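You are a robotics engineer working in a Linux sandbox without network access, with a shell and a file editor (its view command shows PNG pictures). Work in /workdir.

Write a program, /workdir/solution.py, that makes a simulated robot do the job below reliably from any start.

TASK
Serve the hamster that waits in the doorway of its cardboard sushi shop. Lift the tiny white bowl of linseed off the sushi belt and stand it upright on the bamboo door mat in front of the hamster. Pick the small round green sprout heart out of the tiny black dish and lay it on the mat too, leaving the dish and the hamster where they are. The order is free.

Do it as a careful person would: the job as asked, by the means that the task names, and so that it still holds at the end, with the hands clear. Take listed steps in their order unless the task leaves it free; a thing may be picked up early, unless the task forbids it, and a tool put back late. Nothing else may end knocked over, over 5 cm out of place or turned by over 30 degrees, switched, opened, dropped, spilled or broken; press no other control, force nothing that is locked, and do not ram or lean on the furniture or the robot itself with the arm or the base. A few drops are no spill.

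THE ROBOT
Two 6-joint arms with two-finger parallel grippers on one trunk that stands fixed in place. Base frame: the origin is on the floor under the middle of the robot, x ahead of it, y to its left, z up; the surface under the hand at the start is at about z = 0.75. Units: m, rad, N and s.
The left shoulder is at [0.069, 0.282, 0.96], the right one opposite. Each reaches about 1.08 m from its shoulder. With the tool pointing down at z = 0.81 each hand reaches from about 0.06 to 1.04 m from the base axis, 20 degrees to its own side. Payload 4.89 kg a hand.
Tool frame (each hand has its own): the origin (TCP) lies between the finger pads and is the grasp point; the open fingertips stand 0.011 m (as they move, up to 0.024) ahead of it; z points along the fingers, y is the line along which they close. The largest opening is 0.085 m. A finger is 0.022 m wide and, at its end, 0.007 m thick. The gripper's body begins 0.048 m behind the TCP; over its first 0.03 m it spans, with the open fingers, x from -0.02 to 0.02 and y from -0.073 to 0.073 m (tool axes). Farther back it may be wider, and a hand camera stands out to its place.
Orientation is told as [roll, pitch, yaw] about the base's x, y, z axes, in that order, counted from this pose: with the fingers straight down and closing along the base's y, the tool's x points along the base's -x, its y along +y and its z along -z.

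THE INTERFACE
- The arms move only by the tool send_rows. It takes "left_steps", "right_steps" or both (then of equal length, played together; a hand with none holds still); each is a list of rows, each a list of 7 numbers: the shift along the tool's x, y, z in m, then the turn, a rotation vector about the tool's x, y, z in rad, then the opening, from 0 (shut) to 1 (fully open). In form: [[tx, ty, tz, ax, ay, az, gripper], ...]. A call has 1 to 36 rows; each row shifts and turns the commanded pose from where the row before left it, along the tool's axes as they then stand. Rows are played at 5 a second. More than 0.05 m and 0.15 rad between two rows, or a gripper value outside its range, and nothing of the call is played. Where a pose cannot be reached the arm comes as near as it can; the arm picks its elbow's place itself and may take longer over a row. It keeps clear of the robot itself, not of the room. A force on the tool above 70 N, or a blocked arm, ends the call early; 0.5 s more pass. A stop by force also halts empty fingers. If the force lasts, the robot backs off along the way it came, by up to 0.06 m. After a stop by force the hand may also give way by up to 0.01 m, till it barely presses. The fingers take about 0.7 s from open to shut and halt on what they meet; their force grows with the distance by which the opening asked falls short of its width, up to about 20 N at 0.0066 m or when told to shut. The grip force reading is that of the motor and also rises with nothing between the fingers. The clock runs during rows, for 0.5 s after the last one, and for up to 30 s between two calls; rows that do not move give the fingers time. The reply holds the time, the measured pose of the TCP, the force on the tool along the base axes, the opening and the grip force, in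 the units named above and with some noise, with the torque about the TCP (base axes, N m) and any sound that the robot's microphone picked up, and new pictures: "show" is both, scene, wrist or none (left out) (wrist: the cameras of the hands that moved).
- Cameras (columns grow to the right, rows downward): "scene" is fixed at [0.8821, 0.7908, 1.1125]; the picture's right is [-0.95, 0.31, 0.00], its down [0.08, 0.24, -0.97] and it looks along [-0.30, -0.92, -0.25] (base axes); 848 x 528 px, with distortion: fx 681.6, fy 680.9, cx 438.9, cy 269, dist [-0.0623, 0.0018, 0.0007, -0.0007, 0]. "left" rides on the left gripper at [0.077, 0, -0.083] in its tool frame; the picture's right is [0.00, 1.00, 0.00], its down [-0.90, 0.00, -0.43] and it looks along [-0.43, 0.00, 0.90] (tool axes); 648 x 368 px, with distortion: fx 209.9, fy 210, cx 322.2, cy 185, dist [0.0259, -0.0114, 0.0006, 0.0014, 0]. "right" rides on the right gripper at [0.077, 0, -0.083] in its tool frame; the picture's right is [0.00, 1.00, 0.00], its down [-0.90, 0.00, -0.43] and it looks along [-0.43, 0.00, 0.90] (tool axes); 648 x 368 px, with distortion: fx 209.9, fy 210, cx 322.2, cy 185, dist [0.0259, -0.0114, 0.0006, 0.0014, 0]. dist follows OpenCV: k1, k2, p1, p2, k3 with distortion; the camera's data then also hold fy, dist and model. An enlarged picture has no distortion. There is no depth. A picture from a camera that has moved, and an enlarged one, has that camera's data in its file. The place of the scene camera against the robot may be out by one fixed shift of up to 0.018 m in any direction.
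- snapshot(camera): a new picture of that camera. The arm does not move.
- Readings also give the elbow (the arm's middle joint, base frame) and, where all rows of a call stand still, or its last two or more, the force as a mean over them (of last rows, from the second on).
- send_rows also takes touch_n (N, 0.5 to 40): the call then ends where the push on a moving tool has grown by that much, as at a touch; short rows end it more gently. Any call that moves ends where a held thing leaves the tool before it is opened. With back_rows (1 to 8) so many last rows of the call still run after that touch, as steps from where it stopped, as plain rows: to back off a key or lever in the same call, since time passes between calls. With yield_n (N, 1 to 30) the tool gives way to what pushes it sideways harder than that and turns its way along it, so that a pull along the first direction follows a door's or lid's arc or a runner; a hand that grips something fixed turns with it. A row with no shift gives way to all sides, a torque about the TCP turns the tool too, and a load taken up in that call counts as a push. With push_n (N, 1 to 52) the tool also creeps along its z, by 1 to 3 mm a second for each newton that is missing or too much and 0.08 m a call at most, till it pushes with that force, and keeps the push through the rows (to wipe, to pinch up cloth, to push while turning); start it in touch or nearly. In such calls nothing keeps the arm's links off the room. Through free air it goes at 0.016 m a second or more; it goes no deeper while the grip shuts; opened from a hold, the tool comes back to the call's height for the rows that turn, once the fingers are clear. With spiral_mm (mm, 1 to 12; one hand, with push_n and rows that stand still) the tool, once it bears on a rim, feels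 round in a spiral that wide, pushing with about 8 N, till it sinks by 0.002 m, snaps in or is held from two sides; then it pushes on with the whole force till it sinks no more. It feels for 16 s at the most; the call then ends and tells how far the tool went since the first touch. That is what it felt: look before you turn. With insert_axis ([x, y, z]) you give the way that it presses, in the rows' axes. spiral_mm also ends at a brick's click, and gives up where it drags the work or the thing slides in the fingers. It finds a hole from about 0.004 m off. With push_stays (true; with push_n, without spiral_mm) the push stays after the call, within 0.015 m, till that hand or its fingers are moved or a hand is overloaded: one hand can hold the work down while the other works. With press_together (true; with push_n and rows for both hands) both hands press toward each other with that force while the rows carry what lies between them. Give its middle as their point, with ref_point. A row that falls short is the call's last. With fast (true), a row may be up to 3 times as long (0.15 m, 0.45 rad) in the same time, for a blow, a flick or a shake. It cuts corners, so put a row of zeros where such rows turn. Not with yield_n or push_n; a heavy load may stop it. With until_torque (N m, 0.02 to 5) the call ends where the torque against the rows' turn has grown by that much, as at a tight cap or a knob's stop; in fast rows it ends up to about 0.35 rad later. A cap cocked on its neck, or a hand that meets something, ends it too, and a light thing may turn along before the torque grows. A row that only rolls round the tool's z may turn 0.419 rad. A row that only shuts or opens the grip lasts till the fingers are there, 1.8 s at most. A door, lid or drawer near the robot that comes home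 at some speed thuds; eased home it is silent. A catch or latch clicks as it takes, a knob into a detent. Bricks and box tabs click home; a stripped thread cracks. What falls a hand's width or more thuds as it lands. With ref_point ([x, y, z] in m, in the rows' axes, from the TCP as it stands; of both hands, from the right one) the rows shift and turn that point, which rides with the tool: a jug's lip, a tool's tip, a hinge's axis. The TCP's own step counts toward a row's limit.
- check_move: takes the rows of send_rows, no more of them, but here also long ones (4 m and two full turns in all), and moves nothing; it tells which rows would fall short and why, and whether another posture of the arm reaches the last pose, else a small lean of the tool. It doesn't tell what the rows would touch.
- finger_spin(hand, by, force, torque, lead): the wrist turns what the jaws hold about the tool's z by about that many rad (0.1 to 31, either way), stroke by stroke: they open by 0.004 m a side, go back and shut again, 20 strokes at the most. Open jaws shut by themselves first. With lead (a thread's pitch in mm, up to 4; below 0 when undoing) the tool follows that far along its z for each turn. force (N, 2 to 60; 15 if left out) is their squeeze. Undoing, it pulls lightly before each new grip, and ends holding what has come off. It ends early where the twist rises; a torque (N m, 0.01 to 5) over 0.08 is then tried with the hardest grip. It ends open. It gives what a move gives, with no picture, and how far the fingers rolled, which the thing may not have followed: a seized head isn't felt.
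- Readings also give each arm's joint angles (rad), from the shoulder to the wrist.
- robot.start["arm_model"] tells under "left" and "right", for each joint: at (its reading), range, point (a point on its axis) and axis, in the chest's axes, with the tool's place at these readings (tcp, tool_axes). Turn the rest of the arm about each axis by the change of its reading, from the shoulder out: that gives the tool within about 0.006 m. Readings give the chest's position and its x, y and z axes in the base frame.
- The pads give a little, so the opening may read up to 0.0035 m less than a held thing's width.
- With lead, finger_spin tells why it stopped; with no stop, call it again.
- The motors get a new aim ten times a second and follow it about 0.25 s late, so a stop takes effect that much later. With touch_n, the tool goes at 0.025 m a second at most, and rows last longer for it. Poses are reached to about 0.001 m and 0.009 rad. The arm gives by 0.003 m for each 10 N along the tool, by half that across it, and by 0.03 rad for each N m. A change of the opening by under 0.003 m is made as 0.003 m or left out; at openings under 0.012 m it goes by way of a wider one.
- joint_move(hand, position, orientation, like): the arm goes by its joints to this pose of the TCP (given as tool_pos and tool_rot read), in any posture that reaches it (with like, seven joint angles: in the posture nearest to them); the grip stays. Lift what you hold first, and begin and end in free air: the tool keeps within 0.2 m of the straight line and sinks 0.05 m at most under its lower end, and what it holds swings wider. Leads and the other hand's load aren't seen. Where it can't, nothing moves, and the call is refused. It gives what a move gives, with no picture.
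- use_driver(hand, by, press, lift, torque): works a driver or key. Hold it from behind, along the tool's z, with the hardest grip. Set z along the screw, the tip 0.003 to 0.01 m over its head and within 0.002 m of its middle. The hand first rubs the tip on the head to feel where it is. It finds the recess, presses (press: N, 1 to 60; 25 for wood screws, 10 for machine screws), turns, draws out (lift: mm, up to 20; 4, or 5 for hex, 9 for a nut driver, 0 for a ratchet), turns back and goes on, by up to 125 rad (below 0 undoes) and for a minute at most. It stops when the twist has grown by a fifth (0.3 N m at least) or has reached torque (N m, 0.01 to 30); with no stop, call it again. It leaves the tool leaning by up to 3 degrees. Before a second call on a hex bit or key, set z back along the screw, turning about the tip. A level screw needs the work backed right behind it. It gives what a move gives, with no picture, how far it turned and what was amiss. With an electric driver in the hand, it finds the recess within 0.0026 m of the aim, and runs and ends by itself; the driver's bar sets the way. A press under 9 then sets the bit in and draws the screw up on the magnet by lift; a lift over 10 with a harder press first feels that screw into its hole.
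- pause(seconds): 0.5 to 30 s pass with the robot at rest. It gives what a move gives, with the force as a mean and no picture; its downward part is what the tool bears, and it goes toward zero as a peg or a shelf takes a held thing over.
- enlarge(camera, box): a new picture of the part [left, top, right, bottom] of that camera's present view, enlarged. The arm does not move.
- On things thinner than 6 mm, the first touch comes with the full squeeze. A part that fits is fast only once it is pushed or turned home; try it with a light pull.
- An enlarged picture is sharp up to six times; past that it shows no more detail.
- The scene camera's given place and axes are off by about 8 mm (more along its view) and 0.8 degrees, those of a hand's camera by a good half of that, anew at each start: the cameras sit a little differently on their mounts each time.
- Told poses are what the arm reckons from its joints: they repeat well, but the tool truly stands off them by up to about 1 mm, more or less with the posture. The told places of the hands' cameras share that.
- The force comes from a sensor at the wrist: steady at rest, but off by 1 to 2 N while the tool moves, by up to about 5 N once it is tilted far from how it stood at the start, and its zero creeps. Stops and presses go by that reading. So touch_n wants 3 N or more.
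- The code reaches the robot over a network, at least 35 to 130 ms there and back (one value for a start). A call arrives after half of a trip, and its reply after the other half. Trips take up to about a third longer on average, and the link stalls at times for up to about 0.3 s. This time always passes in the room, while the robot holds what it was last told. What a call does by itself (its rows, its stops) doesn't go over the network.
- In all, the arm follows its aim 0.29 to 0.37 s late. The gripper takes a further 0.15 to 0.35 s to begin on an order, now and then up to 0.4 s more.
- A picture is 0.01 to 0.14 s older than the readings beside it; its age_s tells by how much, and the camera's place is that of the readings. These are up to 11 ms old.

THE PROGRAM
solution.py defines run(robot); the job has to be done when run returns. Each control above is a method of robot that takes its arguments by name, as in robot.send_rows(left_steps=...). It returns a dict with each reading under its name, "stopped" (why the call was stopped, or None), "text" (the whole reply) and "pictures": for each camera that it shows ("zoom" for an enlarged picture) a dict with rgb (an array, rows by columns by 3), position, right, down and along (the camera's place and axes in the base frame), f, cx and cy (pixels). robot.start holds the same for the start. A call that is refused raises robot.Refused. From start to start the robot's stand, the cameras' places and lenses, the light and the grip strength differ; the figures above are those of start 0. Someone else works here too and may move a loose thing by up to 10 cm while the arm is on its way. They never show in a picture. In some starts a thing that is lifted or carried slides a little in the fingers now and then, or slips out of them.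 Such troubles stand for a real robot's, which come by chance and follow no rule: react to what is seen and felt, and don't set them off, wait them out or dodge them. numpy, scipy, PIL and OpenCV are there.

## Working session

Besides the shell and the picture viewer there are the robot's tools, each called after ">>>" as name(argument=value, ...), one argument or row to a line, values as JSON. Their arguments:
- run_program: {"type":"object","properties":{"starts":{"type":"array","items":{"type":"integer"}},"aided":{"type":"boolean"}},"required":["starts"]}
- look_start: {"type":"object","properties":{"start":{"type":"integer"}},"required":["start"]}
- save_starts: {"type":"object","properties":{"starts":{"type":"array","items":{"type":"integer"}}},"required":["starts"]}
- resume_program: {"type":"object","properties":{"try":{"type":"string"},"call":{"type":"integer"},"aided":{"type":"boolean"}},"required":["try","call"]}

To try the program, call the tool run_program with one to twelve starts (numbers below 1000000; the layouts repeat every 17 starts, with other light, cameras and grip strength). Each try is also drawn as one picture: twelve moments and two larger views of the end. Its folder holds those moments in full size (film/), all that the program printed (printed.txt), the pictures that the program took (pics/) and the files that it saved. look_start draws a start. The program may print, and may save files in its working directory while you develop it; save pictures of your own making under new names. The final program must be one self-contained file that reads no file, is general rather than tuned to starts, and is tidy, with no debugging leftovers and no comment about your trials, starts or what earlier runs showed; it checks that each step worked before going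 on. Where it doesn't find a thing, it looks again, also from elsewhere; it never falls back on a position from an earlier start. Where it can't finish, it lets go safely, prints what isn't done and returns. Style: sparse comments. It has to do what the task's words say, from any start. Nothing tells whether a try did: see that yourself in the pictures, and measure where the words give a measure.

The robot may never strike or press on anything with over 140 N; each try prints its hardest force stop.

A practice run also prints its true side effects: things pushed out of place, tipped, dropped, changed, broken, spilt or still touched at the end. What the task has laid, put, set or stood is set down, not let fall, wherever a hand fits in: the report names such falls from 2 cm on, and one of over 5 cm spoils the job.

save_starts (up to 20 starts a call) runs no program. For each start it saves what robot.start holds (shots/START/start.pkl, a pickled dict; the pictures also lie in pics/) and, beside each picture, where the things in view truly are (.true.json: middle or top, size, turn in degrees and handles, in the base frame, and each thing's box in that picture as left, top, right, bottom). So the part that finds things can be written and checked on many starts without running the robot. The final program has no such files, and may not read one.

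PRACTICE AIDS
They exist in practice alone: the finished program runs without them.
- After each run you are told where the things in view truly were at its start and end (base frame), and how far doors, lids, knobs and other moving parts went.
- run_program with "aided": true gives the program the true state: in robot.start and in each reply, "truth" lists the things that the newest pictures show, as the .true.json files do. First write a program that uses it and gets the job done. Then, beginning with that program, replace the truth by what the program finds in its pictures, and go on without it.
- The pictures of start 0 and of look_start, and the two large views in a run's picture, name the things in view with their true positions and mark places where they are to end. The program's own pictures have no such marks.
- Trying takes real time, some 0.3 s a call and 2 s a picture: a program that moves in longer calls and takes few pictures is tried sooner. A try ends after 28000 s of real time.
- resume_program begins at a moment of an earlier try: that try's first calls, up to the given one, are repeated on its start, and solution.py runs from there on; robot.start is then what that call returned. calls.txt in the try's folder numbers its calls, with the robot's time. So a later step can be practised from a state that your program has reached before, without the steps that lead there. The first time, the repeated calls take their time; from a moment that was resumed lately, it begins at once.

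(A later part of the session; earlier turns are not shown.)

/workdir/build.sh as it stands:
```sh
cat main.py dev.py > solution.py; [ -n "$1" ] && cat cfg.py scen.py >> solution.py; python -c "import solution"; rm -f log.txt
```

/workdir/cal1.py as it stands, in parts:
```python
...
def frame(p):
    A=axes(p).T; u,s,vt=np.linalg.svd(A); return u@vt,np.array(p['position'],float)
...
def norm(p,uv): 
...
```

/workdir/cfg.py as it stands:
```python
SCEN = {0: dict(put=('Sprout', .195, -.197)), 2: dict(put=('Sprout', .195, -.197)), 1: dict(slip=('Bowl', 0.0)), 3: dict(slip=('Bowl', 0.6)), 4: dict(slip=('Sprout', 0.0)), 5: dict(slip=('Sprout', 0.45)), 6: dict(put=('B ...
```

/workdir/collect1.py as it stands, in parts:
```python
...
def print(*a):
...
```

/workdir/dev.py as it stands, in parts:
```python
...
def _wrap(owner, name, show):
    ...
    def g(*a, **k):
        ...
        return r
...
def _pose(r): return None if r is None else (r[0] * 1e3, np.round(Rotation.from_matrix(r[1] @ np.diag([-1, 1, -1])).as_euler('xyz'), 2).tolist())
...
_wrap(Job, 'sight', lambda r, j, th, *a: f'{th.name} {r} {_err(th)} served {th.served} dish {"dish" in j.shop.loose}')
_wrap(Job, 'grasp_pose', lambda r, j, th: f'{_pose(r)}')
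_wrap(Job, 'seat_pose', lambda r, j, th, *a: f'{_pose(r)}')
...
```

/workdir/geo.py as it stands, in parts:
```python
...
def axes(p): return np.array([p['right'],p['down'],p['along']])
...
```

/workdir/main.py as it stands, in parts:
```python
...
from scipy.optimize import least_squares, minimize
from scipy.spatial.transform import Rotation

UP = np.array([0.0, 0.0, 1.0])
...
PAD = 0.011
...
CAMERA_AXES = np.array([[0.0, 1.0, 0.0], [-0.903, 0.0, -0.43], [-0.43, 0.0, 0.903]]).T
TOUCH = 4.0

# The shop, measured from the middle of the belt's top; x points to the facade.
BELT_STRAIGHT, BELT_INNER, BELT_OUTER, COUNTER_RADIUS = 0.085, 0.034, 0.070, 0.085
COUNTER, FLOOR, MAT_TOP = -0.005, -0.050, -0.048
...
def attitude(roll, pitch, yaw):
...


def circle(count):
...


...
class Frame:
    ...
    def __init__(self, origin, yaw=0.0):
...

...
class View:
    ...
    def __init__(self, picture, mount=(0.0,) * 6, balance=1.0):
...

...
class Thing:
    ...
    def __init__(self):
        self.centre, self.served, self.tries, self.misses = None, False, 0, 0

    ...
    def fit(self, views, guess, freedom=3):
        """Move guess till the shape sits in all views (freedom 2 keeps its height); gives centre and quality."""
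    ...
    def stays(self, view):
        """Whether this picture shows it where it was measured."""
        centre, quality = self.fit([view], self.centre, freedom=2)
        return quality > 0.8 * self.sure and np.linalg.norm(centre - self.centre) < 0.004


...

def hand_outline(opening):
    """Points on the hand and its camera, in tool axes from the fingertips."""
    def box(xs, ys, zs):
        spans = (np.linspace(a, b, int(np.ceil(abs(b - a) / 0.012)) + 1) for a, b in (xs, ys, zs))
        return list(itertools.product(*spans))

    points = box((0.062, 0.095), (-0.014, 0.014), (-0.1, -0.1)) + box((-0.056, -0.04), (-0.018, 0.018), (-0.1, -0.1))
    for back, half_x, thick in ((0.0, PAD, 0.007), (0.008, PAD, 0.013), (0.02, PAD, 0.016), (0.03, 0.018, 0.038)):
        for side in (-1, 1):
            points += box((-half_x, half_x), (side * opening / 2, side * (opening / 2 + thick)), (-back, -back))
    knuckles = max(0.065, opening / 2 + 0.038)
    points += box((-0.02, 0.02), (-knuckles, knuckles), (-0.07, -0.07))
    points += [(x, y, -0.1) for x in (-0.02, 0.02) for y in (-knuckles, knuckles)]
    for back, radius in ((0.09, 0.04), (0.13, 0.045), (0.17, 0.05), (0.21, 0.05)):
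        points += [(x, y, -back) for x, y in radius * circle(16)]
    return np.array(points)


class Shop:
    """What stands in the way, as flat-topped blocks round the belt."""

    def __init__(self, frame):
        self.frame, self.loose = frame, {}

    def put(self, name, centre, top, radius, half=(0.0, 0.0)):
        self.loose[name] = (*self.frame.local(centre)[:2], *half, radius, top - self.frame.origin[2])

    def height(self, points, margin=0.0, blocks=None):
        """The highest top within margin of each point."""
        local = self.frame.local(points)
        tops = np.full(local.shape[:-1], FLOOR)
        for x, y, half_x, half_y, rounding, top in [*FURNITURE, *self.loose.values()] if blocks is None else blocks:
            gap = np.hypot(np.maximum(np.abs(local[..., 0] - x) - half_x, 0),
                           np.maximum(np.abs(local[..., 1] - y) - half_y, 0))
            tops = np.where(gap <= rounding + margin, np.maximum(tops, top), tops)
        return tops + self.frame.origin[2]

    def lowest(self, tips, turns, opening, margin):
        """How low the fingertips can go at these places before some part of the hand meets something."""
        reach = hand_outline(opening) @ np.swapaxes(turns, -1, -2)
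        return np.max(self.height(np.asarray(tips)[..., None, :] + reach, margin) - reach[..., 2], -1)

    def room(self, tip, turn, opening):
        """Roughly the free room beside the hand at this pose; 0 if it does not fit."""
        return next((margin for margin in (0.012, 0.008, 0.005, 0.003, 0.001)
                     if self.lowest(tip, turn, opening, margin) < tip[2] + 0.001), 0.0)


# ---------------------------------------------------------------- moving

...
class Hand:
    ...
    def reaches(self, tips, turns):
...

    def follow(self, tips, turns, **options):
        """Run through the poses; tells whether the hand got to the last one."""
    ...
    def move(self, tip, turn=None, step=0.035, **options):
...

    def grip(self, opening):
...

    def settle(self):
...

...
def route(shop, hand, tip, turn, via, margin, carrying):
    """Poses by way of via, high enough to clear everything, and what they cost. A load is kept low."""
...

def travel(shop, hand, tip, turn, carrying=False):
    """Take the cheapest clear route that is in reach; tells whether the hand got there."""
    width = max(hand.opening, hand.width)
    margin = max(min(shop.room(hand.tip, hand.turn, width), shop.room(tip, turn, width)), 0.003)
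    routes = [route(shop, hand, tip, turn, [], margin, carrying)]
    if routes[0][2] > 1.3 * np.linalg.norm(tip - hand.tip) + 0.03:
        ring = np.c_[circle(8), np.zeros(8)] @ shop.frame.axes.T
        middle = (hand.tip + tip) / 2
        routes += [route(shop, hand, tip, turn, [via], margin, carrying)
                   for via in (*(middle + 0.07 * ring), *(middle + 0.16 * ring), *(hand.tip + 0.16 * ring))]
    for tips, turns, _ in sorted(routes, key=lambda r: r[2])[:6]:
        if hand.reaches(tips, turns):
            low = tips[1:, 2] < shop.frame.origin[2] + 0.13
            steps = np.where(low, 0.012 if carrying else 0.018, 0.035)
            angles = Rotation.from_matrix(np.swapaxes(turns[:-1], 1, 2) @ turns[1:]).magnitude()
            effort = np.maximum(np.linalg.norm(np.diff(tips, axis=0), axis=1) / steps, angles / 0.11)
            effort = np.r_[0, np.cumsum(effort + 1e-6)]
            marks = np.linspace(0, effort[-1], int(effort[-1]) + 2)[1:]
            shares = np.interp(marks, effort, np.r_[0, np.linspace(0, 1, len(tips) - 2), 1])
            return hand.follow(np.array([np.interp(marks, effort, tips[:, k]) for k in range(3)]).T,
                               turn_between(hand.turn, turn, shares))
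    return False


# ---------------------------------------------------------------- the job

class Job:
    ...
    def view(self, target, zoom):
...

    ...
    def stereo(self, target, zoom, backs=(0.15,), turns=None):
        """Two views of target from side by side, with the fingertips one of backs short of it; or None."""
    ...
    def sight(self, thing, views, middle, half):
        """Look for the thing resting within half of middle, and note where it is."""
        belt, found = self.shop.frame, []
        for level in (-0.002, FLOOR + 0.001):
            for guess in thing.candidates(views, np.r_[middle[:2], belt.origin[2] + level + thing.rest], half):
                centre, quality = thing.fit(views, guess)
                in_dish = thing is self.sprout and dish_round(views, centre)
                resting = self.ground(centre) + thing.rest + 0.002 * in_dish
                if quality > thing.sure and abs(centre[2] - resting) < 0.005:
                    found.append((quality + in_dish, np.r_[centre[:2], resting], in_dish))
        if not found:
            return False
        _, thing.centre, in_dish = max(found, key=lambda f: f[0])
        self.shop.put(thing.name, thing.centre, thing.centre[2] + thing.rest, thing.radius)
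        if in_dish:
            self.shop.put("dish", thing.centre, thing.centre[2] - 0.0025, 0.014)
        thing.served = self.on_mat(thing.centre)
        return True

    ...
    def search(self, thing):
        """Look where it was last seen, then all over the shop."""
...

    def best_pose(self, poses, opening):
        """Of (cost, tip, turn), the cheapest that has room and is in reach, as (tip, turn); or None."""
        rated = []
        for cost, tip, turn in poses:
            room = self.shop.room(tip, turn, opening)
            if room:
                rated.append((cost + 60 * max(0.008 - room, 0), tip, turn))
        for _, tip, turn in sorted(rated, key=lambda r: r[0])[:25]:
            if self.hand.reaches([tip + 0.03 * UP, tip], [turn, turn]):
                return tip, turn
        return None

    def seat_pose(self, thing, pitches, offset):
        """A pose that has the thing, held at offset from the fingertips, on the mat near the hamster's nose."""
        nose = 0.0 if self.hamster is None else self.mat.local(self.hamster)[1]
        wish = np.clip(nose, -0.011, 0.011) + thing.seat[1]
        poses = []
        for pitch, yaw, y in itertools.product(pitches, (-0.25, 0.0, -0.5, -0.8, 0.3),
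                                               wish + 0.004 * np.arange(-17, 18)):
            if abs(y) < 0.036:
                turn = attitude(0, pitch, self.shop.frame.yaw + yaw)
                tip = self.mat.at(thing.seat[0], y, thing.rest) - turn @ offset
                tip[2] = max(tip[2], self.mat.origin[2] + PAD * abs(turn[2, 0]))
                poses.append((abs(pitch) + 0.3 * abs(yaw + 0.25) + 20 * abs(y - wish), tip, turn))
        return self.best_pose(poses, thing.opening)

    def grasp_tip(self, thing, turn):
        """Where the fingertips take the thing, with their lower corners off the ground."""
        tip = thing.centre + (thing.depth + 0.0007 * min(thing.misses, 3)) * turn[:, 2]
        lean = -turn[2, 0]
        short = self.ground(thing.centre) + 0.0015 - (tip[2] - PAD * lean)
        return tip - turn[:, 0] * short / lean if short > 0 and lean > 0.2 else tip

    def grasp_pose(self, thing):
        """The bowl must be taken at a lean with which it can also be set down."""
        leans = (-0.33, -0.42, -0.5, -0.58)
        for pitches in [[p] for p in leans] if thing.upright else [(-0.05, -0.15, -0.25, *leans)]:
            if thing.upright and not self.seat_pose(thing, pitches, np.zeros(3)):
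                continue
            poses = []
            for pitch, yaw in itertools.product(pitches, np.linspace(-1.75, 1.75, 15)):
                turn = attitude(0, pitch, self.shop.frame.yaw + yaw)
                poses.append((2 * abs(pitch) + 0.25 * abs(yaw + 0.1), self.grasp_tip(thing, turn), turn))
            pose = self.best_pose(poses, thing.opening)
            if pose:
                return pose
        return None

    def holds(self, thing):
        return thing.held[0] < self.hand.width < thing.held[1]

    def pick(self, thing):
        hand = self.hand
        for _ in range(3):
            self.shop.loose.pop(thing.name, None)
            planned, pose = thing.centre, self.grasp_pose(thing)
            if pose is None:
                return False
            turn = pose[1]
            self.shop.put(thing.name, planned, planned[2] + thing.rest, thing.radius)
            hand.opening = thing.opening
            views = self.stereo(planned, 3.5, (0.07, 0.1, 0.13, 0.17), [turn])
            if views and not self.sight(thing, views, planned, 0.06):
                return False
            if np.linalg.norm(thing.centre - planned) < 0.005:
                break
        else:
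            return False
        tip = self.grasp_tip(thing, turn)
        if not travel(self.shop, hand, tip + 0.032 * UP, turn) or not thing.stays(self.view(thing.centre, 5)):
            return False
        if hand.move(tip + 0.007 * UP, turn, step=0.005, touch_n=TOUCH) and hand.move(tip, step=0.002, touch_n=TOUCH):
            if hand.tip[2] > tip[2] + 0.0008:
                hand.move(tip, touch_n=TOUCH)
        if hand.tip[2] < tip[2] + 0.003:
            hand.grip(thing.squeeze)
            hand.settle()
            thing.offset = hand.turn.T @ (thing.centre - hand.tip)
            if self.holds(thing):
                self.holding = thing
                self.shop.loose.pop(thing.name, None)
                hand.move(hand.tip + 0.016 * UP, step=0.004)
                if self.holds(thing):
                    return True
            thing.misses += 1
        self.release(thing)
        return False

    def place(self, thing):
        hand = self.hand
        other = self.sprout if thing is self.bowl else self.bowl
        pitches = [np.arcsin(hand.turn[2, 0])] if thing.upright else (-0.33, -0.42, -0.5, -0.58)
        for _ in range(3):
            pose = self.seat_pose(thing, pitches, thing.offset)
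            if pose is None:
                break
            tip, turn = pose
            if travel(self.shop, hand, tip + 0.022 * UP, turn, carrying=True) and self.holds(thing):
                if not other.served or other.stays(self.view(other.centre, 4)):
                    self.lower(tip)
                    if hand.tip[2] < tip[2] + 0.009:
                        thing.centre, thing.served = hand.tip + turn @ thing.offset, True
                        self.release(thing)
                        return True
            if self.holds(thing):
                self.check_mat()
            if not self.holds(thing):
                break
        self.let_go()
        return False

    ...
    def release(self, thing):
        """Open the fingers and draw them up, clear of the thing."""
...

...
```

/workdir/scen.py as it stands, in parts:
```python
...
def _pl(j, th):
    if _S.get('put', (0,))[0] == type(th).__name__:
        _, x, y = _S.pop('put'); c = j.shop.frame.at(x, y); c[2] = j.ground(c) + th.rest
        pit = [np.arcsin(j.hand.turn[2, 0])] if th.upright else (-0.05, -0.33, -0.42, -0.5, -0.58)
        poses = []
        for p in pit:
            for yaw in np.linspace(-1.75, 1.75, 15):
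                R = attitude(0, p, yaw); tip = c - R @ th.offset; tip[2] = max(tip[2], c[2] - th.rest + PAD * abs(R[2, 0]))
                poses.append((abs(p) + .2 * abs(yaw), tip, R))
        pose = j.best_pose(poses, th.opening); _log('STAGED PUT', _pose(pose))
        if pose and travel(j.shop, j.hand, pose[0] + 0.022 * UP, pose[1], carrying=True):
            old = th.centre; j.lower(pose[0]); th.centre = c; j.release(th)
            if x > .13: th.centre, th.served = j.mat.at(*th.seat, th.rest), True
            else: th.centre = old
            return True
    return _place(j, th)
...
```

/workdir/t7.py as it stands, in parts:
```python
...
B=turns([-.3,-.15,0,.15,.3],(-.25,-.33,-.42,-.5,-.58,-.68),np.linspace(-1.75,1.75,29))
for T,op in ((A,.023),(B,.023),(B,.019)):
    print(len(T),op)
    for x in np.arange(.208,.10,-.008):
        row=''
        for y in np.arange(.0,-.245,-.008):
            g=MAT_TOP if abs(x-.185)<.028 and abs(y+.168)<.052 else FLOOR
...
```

View /workdir/view/a.png

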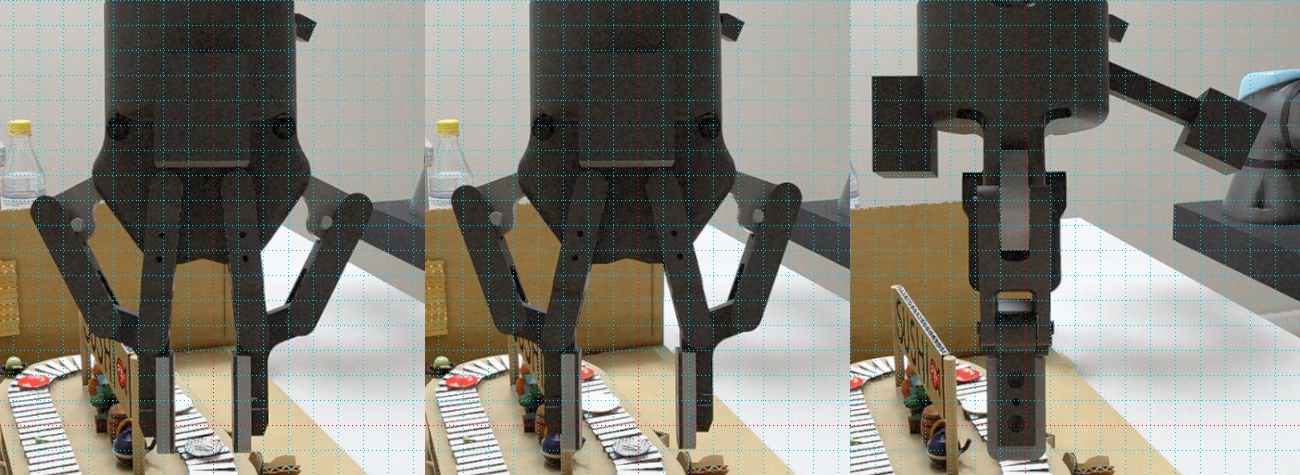

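```bash
cd /workdir && python - <<'E'
s=open('main.py').read()
a=s.index('def hand_outline'); b=s.index('class Shop')
s=s[:a]+'''def hand_outline(opening):
    """Points on the hand and its camera, in tool axes from the fingertips."""
    def slab(back, xs, ys):
        spans = (np.linspace(a, b, int(np.ceil(abs(b - a) / 0.012)) + 1) for a, b in (xs, ys))
        return list(itertools.product(*spans, [-back]))

    face, knuckle = opening / 2, 0.067 + 0.075 * opening
    points = slab(0.11, (0.062, 0.1), (-0.014, 0.014)) + slab(0.11, (-0.057, -0.035), (-0.019, 0.019))
    points += slab(0.063, (-0.018, 0.018), (-face - 0.016, face + 0.016))
    for back, half_x, inner, outer in ((0.0, PAD, face, face + 0.007), (0.006, PAD, face, face + 0.0145),
                                       (0.02, PAD, face, face + 0.0145), (0.033, PAD, face, face + 0.0145),
                                       (0.045, 0.013, face, face + 0.033),
                                       (0.067, 0.007, face + 0.025, (face + 0.033 + knuckle) / 2),
                                       (0.09, 0.007, 0.05, knuckle), (0.105, 0.007, knuckle, knuckle)):
        for side in (-1, 1):
            points += slab(back, (-half_x, half_x), (side * inner, side * outer))
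    for back, radius in ((0.12, 0.042), (0.16, 0.042), (0.2, 0.05)):
        points += [(x, y, -back) for x, y in radius * circle(16)]
    return np.array(points)


'''+s[b:]
open('main.py','w').write(s)
t=open('t7.py').read()
t=t.replace("np.arange(.208,.10,-.008)","np.arange(.204,.13,-.008)").replace("np.arange(.0,-.245,-.008)","np.arange(-.08,-.245,-.008)").replace("((A,.023),(B,.023),(B,.019))","((A,.023),(B,.023))")
open('t7.py','w').write(t)
E
python -c "
from main import *
print(len(hand_outline(.023)))"; time python t7.py
```

```text
247
60 0.023
0.204  # # . . . . . # # # # # # . . . . . . . .
0.196  . . . . . . . # # # # # . . . . . . . . .
0.188  3 5 3 1 1 . . # . . . . . . . 1 . . . . .
0.180  5 5 5 1 1 . # # # . . . 1 . 5 5 5 3 . . .
0.172  5 5 5 1 . # # # # # . . 1 5 5 5 5 3 1 . .
0.164  5 5 5 3 . 3 # # # . . 1 5 5 5 5 5 5 1 . .
0.156  5 5 5 5 5 1 . # . . 1 1 5 5 5 5 5 5 1 . .
0.148  5 5 5 5 5 5 3 3 3 5 5 5 5 5 5 5 5 5 5 . .
0.140  3 5 5 5 5 5 5 5 5 5 5 5 5 5 5 5 5 5 5 1 .
0.132  . 3 5 5 5 5 5 5 5 5 5 5 5 5 5 5 5 5 5 1 .
870 0.023
0.204  # # . . . . . # # # # # # . . . . . . . .
0.196  . . . . . . . # # # # # . . . . . . . . .
0.188  3 5 3 3 1 . . # . . . . . . . 1 . . . . .
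0.180  5 5 5 5 3 1 # # # . . . 1 3 5 5 5 3 1 . .
0.172  5 5 5 5 1 # # # # # . . 3 5 5 5 5 5 1 . .
0.164  5 5 5 5 5 3 # # # . 1 5 5 5 5 5 5 5 3 . .
0.156  5 5 5 5 5 3 1 # 1 1 3 5 5 5 5 5 5 5 5 . .
0.148  5 5 5 5 5 5 5 5 5 5 5 5 5 5 5 5 5 5 5 1 .
0.140  5 5 5 5 5 5 5 5 5 5 5 5 5 5 5 5 5 5 5 1 .
0.132  5 5 5 5 5 5 5 5 5 5 5 5 5 5 5 5 5 5 5 1 .
real	0m33.020s
user	0m31.105s
sys	0m2.031s
```

```bash
cd /workdir && python - <<'E'
import glob,re
for r in sorted(glob.glob('runs/011*')):
    L=open(r+'/log.txt').read().splitlines()
    last={}
    for l in L:
        m=re.search(r'sight the (bowl|sprout).* True .* err \[(.*?)\]',l)
        if m: last[m[1]]=m[2]
        m=re.search(r'fit +(mini bowl|sprout heart) 2 q(\S+) .* err \[(.*?)\]',l)
        if m:
            k='bowl' if 'bowl' in m[1] else 'sprout'
            print(r[5:],l[:6],k,'stereo',last.get(k),'| hover',m[2],m[3])
E
```

```text
011_start0   56.3 bowl stereo -0.5  0.8  0.  | hover 0.76 -0.4  0.7  0. 
011_start0  107.6 sprout stereo -0.9  0.9  0.  | hover 0.83 -0.7  1.7  0. 
011_start0  121.2 bowl stereo -0.9  1.4  0.  | hover 0.72 -0.1  1.3  0. 
011_start1   57.1 bowl stereo  0.9 -1.5 -0.1 | hover 0.79  0.7 -1.1 -0.1
011_start1   90.6 bowl stereo  0.8 -1.1 -0.1 | hover 0.79  1.1 -0.9 -0.1
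011_start1  141.0 sprout stereo  0.2 -0.7 -0.1 | hover 0.82  1.1 -0.  -0.1
011_start1  155.1 bowl stereo -0.6 -1.2 -0.1 | hover 0.82  0.3 -1.3 -0.1
011_start2   60.8 bowl stereo -0.7  0.2  1.5 | hover 0.74  0.1 -0.   1.5
011_start2  109.5 sprout stereo -0.3  0.1  1.5 | hover 0.81 0.4 1.  1.5
011_start2  122.7 bowl stereo -0.9  0.2  1.5 | hover 0.77 1.3 0.6 1.5
011_start3   54.3 bowl stereo -1.4  0.7  0.7 | hover 0.75 -0.6  0.8  0.7
011_start3   94.5 bowl stereo -0.2  0.7  0.7 | hover 0.56 -28.7  57.7   0.7
011_start3  112.9 bowl stereo -0.6  0.7  0.7 | hover 0.74 -0.3  0.6  0.7
011_start3  158.2 sprout stereo -1.1  1.3  0.7 | hover 0.82 -1.   1.9  0.7
011_start3  171.7 bowl stereo -1.9  0.2  0.7 | hover 0.81 -1.   0.9  0.7
011_start4   55.5 bowl stereo  0.8 -0.1  0.2 | hover 0.78 1.6 0.2 0.2
011_start4  104.1 sprout stereo  2.  -0.1  0.2 | hover 0.83 1.5 0.8 0.2
011_start4  136.3 sprout stereo  1.1 -0.4  1.2 | hover 0.81 1.  0.3 1.2
011_start4  172.7 sprout stereo  1.5 -0.7  1.2 | hover 0.80 1.2 0.6 1.2
011_start4  186.7 bowl stereo  0.5 -0.   0.2 | hover 0.75 1.8 0.5 0.2
011_start5   57.3 bowl stereo  1.2  0.2 -0.6 | hover 0.79  1.3  0.2 -0.6
011_start5  109.8 sprout stereo  0.6  0.7 -0.6 | hover 0.84  0.8  0.5 -0.6
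011_start6   56.1 bowl stereo -0.4 -1.3 -0.1 | hover 0.75 -0.3 -1.5 -0.1
011_start6  103.2 bowl stereo -0.1 -1.5 -0.1 | hover 0.74  0.1 -1.4 -0.1
011_start6  156.5 sprout stereo -1.7  1.9 -0.1 | hover 0.86 -0.9  0.6 -0.1
011_start6  171.6 bowl stereo -0.4 -0.9 -0.1 | hover 0.79  0.1 -0.9 -0.1
011_start7   56.4 bowl stereo -0.2  0.7  0.2 | hover 0.79 0.2 0.7 0.2
011_start7  172.2 sprout stereo -0.2  0.8  0.2 | hover 0.81 0.5 1.8 0.2
```

```bash
cd /workdir && python - <<'E'
s=open('main.py').read()
def rep(a,b):
    global s
    assert s.count(a)==1,(s.count(a),a)
    s=s.replace(a,b)
a=s.index('def travel('); b=s.index('# ---------------------------------------------------------------- the job')
s=s[:a]+'''def paced(tips, turns, steps):
    """The same path in rows; steps gives the longest shift of a row on each of its pieces."""
    angles = Rotation.from_matrix(np.swapaxes(turns[:-1], 1, 2) @ turns[1:]).magnitude()
    effort = np.maximum(np.linalg.norm(np.diff(tips, axis=0), axis=1) / steps, angles / 0.11)
    effort = np.r_[0, np.cumsum(effort + 1e-6)]
    marks = np.linspace(0, effort[-1], int(effort[-1]) + 2)[1:]
    return (np.array([np.interp(marks, effort, tips[:, k]) for k in range(3)]).T,
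            Slerp(effort, Rotation.from_matrix(turns))(marks).as_matrix())


def plan(shop, hand, tip, turn, carrying=False):
    """The poses of the cheapest clear route that is in reach, or None."""
    width = max(hand.opening, hand.width)
    room = min(shop.room(hand.tip, hand.turn, width), shop.room(tip, turn, width))
    for margin in [room] * (room > 0.003) + [0.003]:
        routes = [route(shop, hand, tip, turn, [], margin, carrying)]
        if routes[0][2] > 1.3 * np.linalg.norm(tip - hand.tip) + 0.03:
            ring = np.c_[circle(8), np.zeros(8)] @ shop.frame.axes.T
            middle = (hand.tip + tip) / 2
            routes += [route(shop, hand, tip, turn, [via], margin, carrying)
                       for via in (*(middle + 0.07 * ring), *(middle + 0.16 * ring), *(hand.tip + 0.16 * ring))]
        for tips, turns, _ in sorted(routes, key=lambda r: r[2])[:6]:
            if hand.reaches(tips, turns):
                steps = np.where(tips[1:, 2] < shop.frame.origin[2] + 0.13, 0.018, 0.035)
                if carrying:
                    steps = np.clip(0.1 * np.linalg.norm(tips[1:] - tip, axis=1), 0.004, 0.011)
                return paced(tips, turns, steps)
    return None


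def travel(shop, hand, tip, turn, carrying=False):
    """Tells whether the hand got there."""
    poses = plan(shop, hand, tip, turn, carrying)
    return poses is not None and hand.follow(*poses)


'''+s[b:]
rep("import Rotation\n","import Rotation, Slerp\n")
rep('''        """Whether this picture shows it where it was measured."""
        centre, quality = self.fit([view], self.centre, freedom=2)
        return quality > 0.8 * self.sure and np.linalg.norm(centre - self.centre) < 0.004
''','''        """Whether this picture shows it where it was measured; if so, the two measures are averaged."""
        centre, quality = self.fit([view], self.centre, freedom=2)
        if quality < 0.9 * self.sure or np.linalg.norm(centre - self.centre) > 0.004:
            return False
        self.centre = (self.centre + centre) / 2
        return True
''')
rep("self.centre, self.served, self.tries, self.misses = None, False, 0, 0","self.centre, self.served, self.tries, self.misses, self.failed_turns = None, False, 0, 0, []")
a=s.index('    def best_pose('); b=s.index('    def seat_pose(')
s=s[:a]+'''    def fitting(self, poses, opening):
        """Of (cost, tip, turn), those that have room and are in reach, best first, as (tip, turn)."""
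        rated = []
        for cost, tip, turn in poses:
            room = self.shop.room(tip, turn, opening)
            if room:
                rated.append((cost + 60 * max(0.008 - room, 0), tip, turn))
        for _, tip, turn in sorted(rated, key=lambda r: r[0])[:40]:
            if self.hand.reaches([tip + HOVER * UP, tip], [turn, turn]):
                yield tip, turn

'''+s[b:]
rep("        return self.best_pose(poses, thing.opening)\n\n    def grasp_tip","        return next(self.fitting(poses, thing.opening), None)\n\n    def grasp_tip")
rep("TOUCH = 4.0\n","TOUCH = 4.0\nHOVER = 0.032\nLEANS = (-0.33, -0.42, -0.5, -0.58)\n")
a=s.index('    def grasp_pose('); b=s.index('    def holds(')
s=s[:a]+'''    def grasp_turn(self, thing):
        """How to hold the hand, or None. The bowl must be taken at a lean with which it can also be set down."""
        for pitches in [[lean] for lean in LEANS] if thing.upright else [(-0.05, -0.15, -0.25, *LEANS)]:
            if thing.upright and not self.seat_pose(thing, pitches, np.zeros(3)):
                continue
            poses = []
            for pitch, yaw in itertools.product(pitches, np.linspace(-1.75, 1.75, 29)):
                turn = attitude(0, pitch, self.shop.frame.yaw + yaw)
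                failures = sum(np.abs(turn - failed).max() < 0.3 for failed in thing.failed_turns)
                poses.append((2 * abs(pitch) + 0.25 * abs(yaw + 0.1) + failures, self.grasp_tip(thing, turn), turn))
            for tip, turn in self.fitting(poses, thing.opening):
                if plan(self.shop, self.hand, tip + HOVER * UP, turn):
                    return turn
        return None

'''+s[b:]
a=s.index('    def pick('); b=s.index('    def place(')
s=s[:a]+'''    def pick(self, thing):
        hand = self.hand
        hand.opening = thing.opening
        turn = self.grasp_turn(thing)
        if turn is None:
            return False
        views = self.stereo(thing.centre, 3.5, (0.07, 0.1, 0.13, 0.17), [turn])
        if views:
            self.sight(thing, views, thing.centre, 0.06)
            turn = self.grasp_turn(thing)
        if turn is None or not self.reach_round(thing, turn):
            return False
        hand.grip(thing.squeeze)
        hand.settle()
        thing.offset = hand.turn.T @ (thing.centre - hand.tip)
        if self.holds(thing):
            self.holding = thing
            self.shop.loose.pop(thing.name, None)
            hand.move(hand.tip + 0.016 * UP, step=0.004)
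            if self.holds(thing):
                return True
        thing.misses += 1
        self.release(thing)
        return False

    def reach_round(self, thing, turn):
        """Hover over the thing, see that it is still there, and feel down till the fingers are on both sides."""
        hand = self.hand
        over = self.grasp_tip(thing, turn) + HOVER * UP
        if travel(self.shop, hand, over, turn) and thing.stays(self.view(thing.centre, 5)):
            tip = self.grasp_tip(thing, turn)
            if hand.move(tip + 0.007 * UP, turn, step=0.005, touch_n=TOUCH):
                if hand.move(tip, step=0.002, touch_n=TOUCH) and hand.tip[2] > tip[2] + 0.0008:
                    hand.move(tip, touch_n=TOUCH)
            if hand.tip[2] < tip[2] + 0.003:
                return True
            hand.move(over, step=0.006)
        thing.failed_turns.append(turn)
        return False

'''+s[b:]
rep("if thing.upright else (-0.33, -0.42, -0.5, -0.58)","if thing.upright else LEANS")
open('main.py','w').write(s)
E
grep -n "loose" main.py
```

```text
387:        self.frame, self.loose = frame, {}
390:        self.loose[name] = (*self.frame.local(centre)[:2], *half, radius, top - self.frame.origin[2])
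396:        for x, y, half_x, half_y, rounding, top in [*FURNITURE, *self.loose.values()] if blocks is None else blocks:
663:        self.shop.loose.pop(thing.name, None)
761:            self.shop.loose.pop(thing.name, None)
```

```bash
cd /workdir && python - <<'E'
s=open('main.py').read()
def rep(a,b):
    global s
    assert s.count(a)==1,(s.count(a),a)
    s=s.replace(a,b)
a=s.index('    def room('); b=s.index('# ---------------------------------------------------------------- moving')
s=s[:a]+'''    def room(self, tips, turns, opening):
        """Roughly the free room beside the hand at these poses; 0 where it does not fit."""
        return np.max([margin * (self.lowest(tips, turns, opening, margin) < tips[..., 2] + 0.001)
                       for margin in (0.012, 0.008, 0.005, 0.003, 0.001)], 0)


'''+s[b:]
rep('''    def __init__(self, frame):
        self.frame, self.loose = frame, {}
''','''    def __init__(self, frame, loose=()):
        self.frame, self.loose = frame, dict(loose)

    def without(self, name):
        return Shop(self.frame, (item for item in self.loose.items() if item[0] != name))
''')
a=s.index('    def fitting('); b=s.index('    def seat_pose(')
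s=s[:a]+'''    def fitting(self, poses, thing):
        """Of (cost, tip, turn), those that have room round the thing and are in reach, best first, as (tip, turn)."""
        costs, tips, turns = map(np.array, zip(*poses))
        room = self.shop.without(thing.name).room(tips, turns, thing.opening)
        order = np.argsort(costs + 60 * np.maximum(0.008 - room, 0))
        for k in order[room[order] > 0][:40]:
            if self.hand.reaches([tips[k] + HOVER * UP, tips[k]], turns[[k, k]]):
                yield tips[k], turns[k]

'''+s[b:]
rep("next(self.fitting(poses, thing.opening), None)","next(self.fitting(poses, thing), None)")
rep("in self.fitting(poses, thing.opening)","in self.fitting(poses, thing)")
rep("min(thing.misses, 3)","min(thing.misses, 2)")
rep('thing.centre[2] - 0.0025, 0.014)','thing.centre[2] - 0.0035, 0.014)')
open('main.py','w').write(s)
d=open('dev.py').read()
d=d.replace("_wrap(Job, 'grasp_pose', lambda r, j, th: f'{_pose(r)}')","_wrap(Job, 'grasp_turn', lambda r, j, th: f'{None if r is None else _pose((j.grasp_tip(th, r), r))}')\n_wrap(Job, 'reach_round', lambda r, *a: None if r else 'False')")
open('dev.py','w').write(d)
c=open('scen.py').read()
c=c.replace("j.best_pose(poses, th.opening)","next(j.fitting(poses, th), None)").replace("np.linspace(-1.75, 1.75, 15)","np.linspace(-1.75, 1.75, 29)")
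open('scen.py','w').write(c)
E
echo "SCEN = {0: dict(put=('Sprout', .182, -.2)), 2: dict(put=('Sprout', .18, -.2)), 5: dict(slip=('Sprout', 0.3)), 7: dict(put=('Bowl', .052, .05)), 1: dict(slip=('Sprout', 0.8)), 3: dict(slip=('Bowl', 0.2))}" > cfg.py; sh build.sh s
```

```text
(no output)
```

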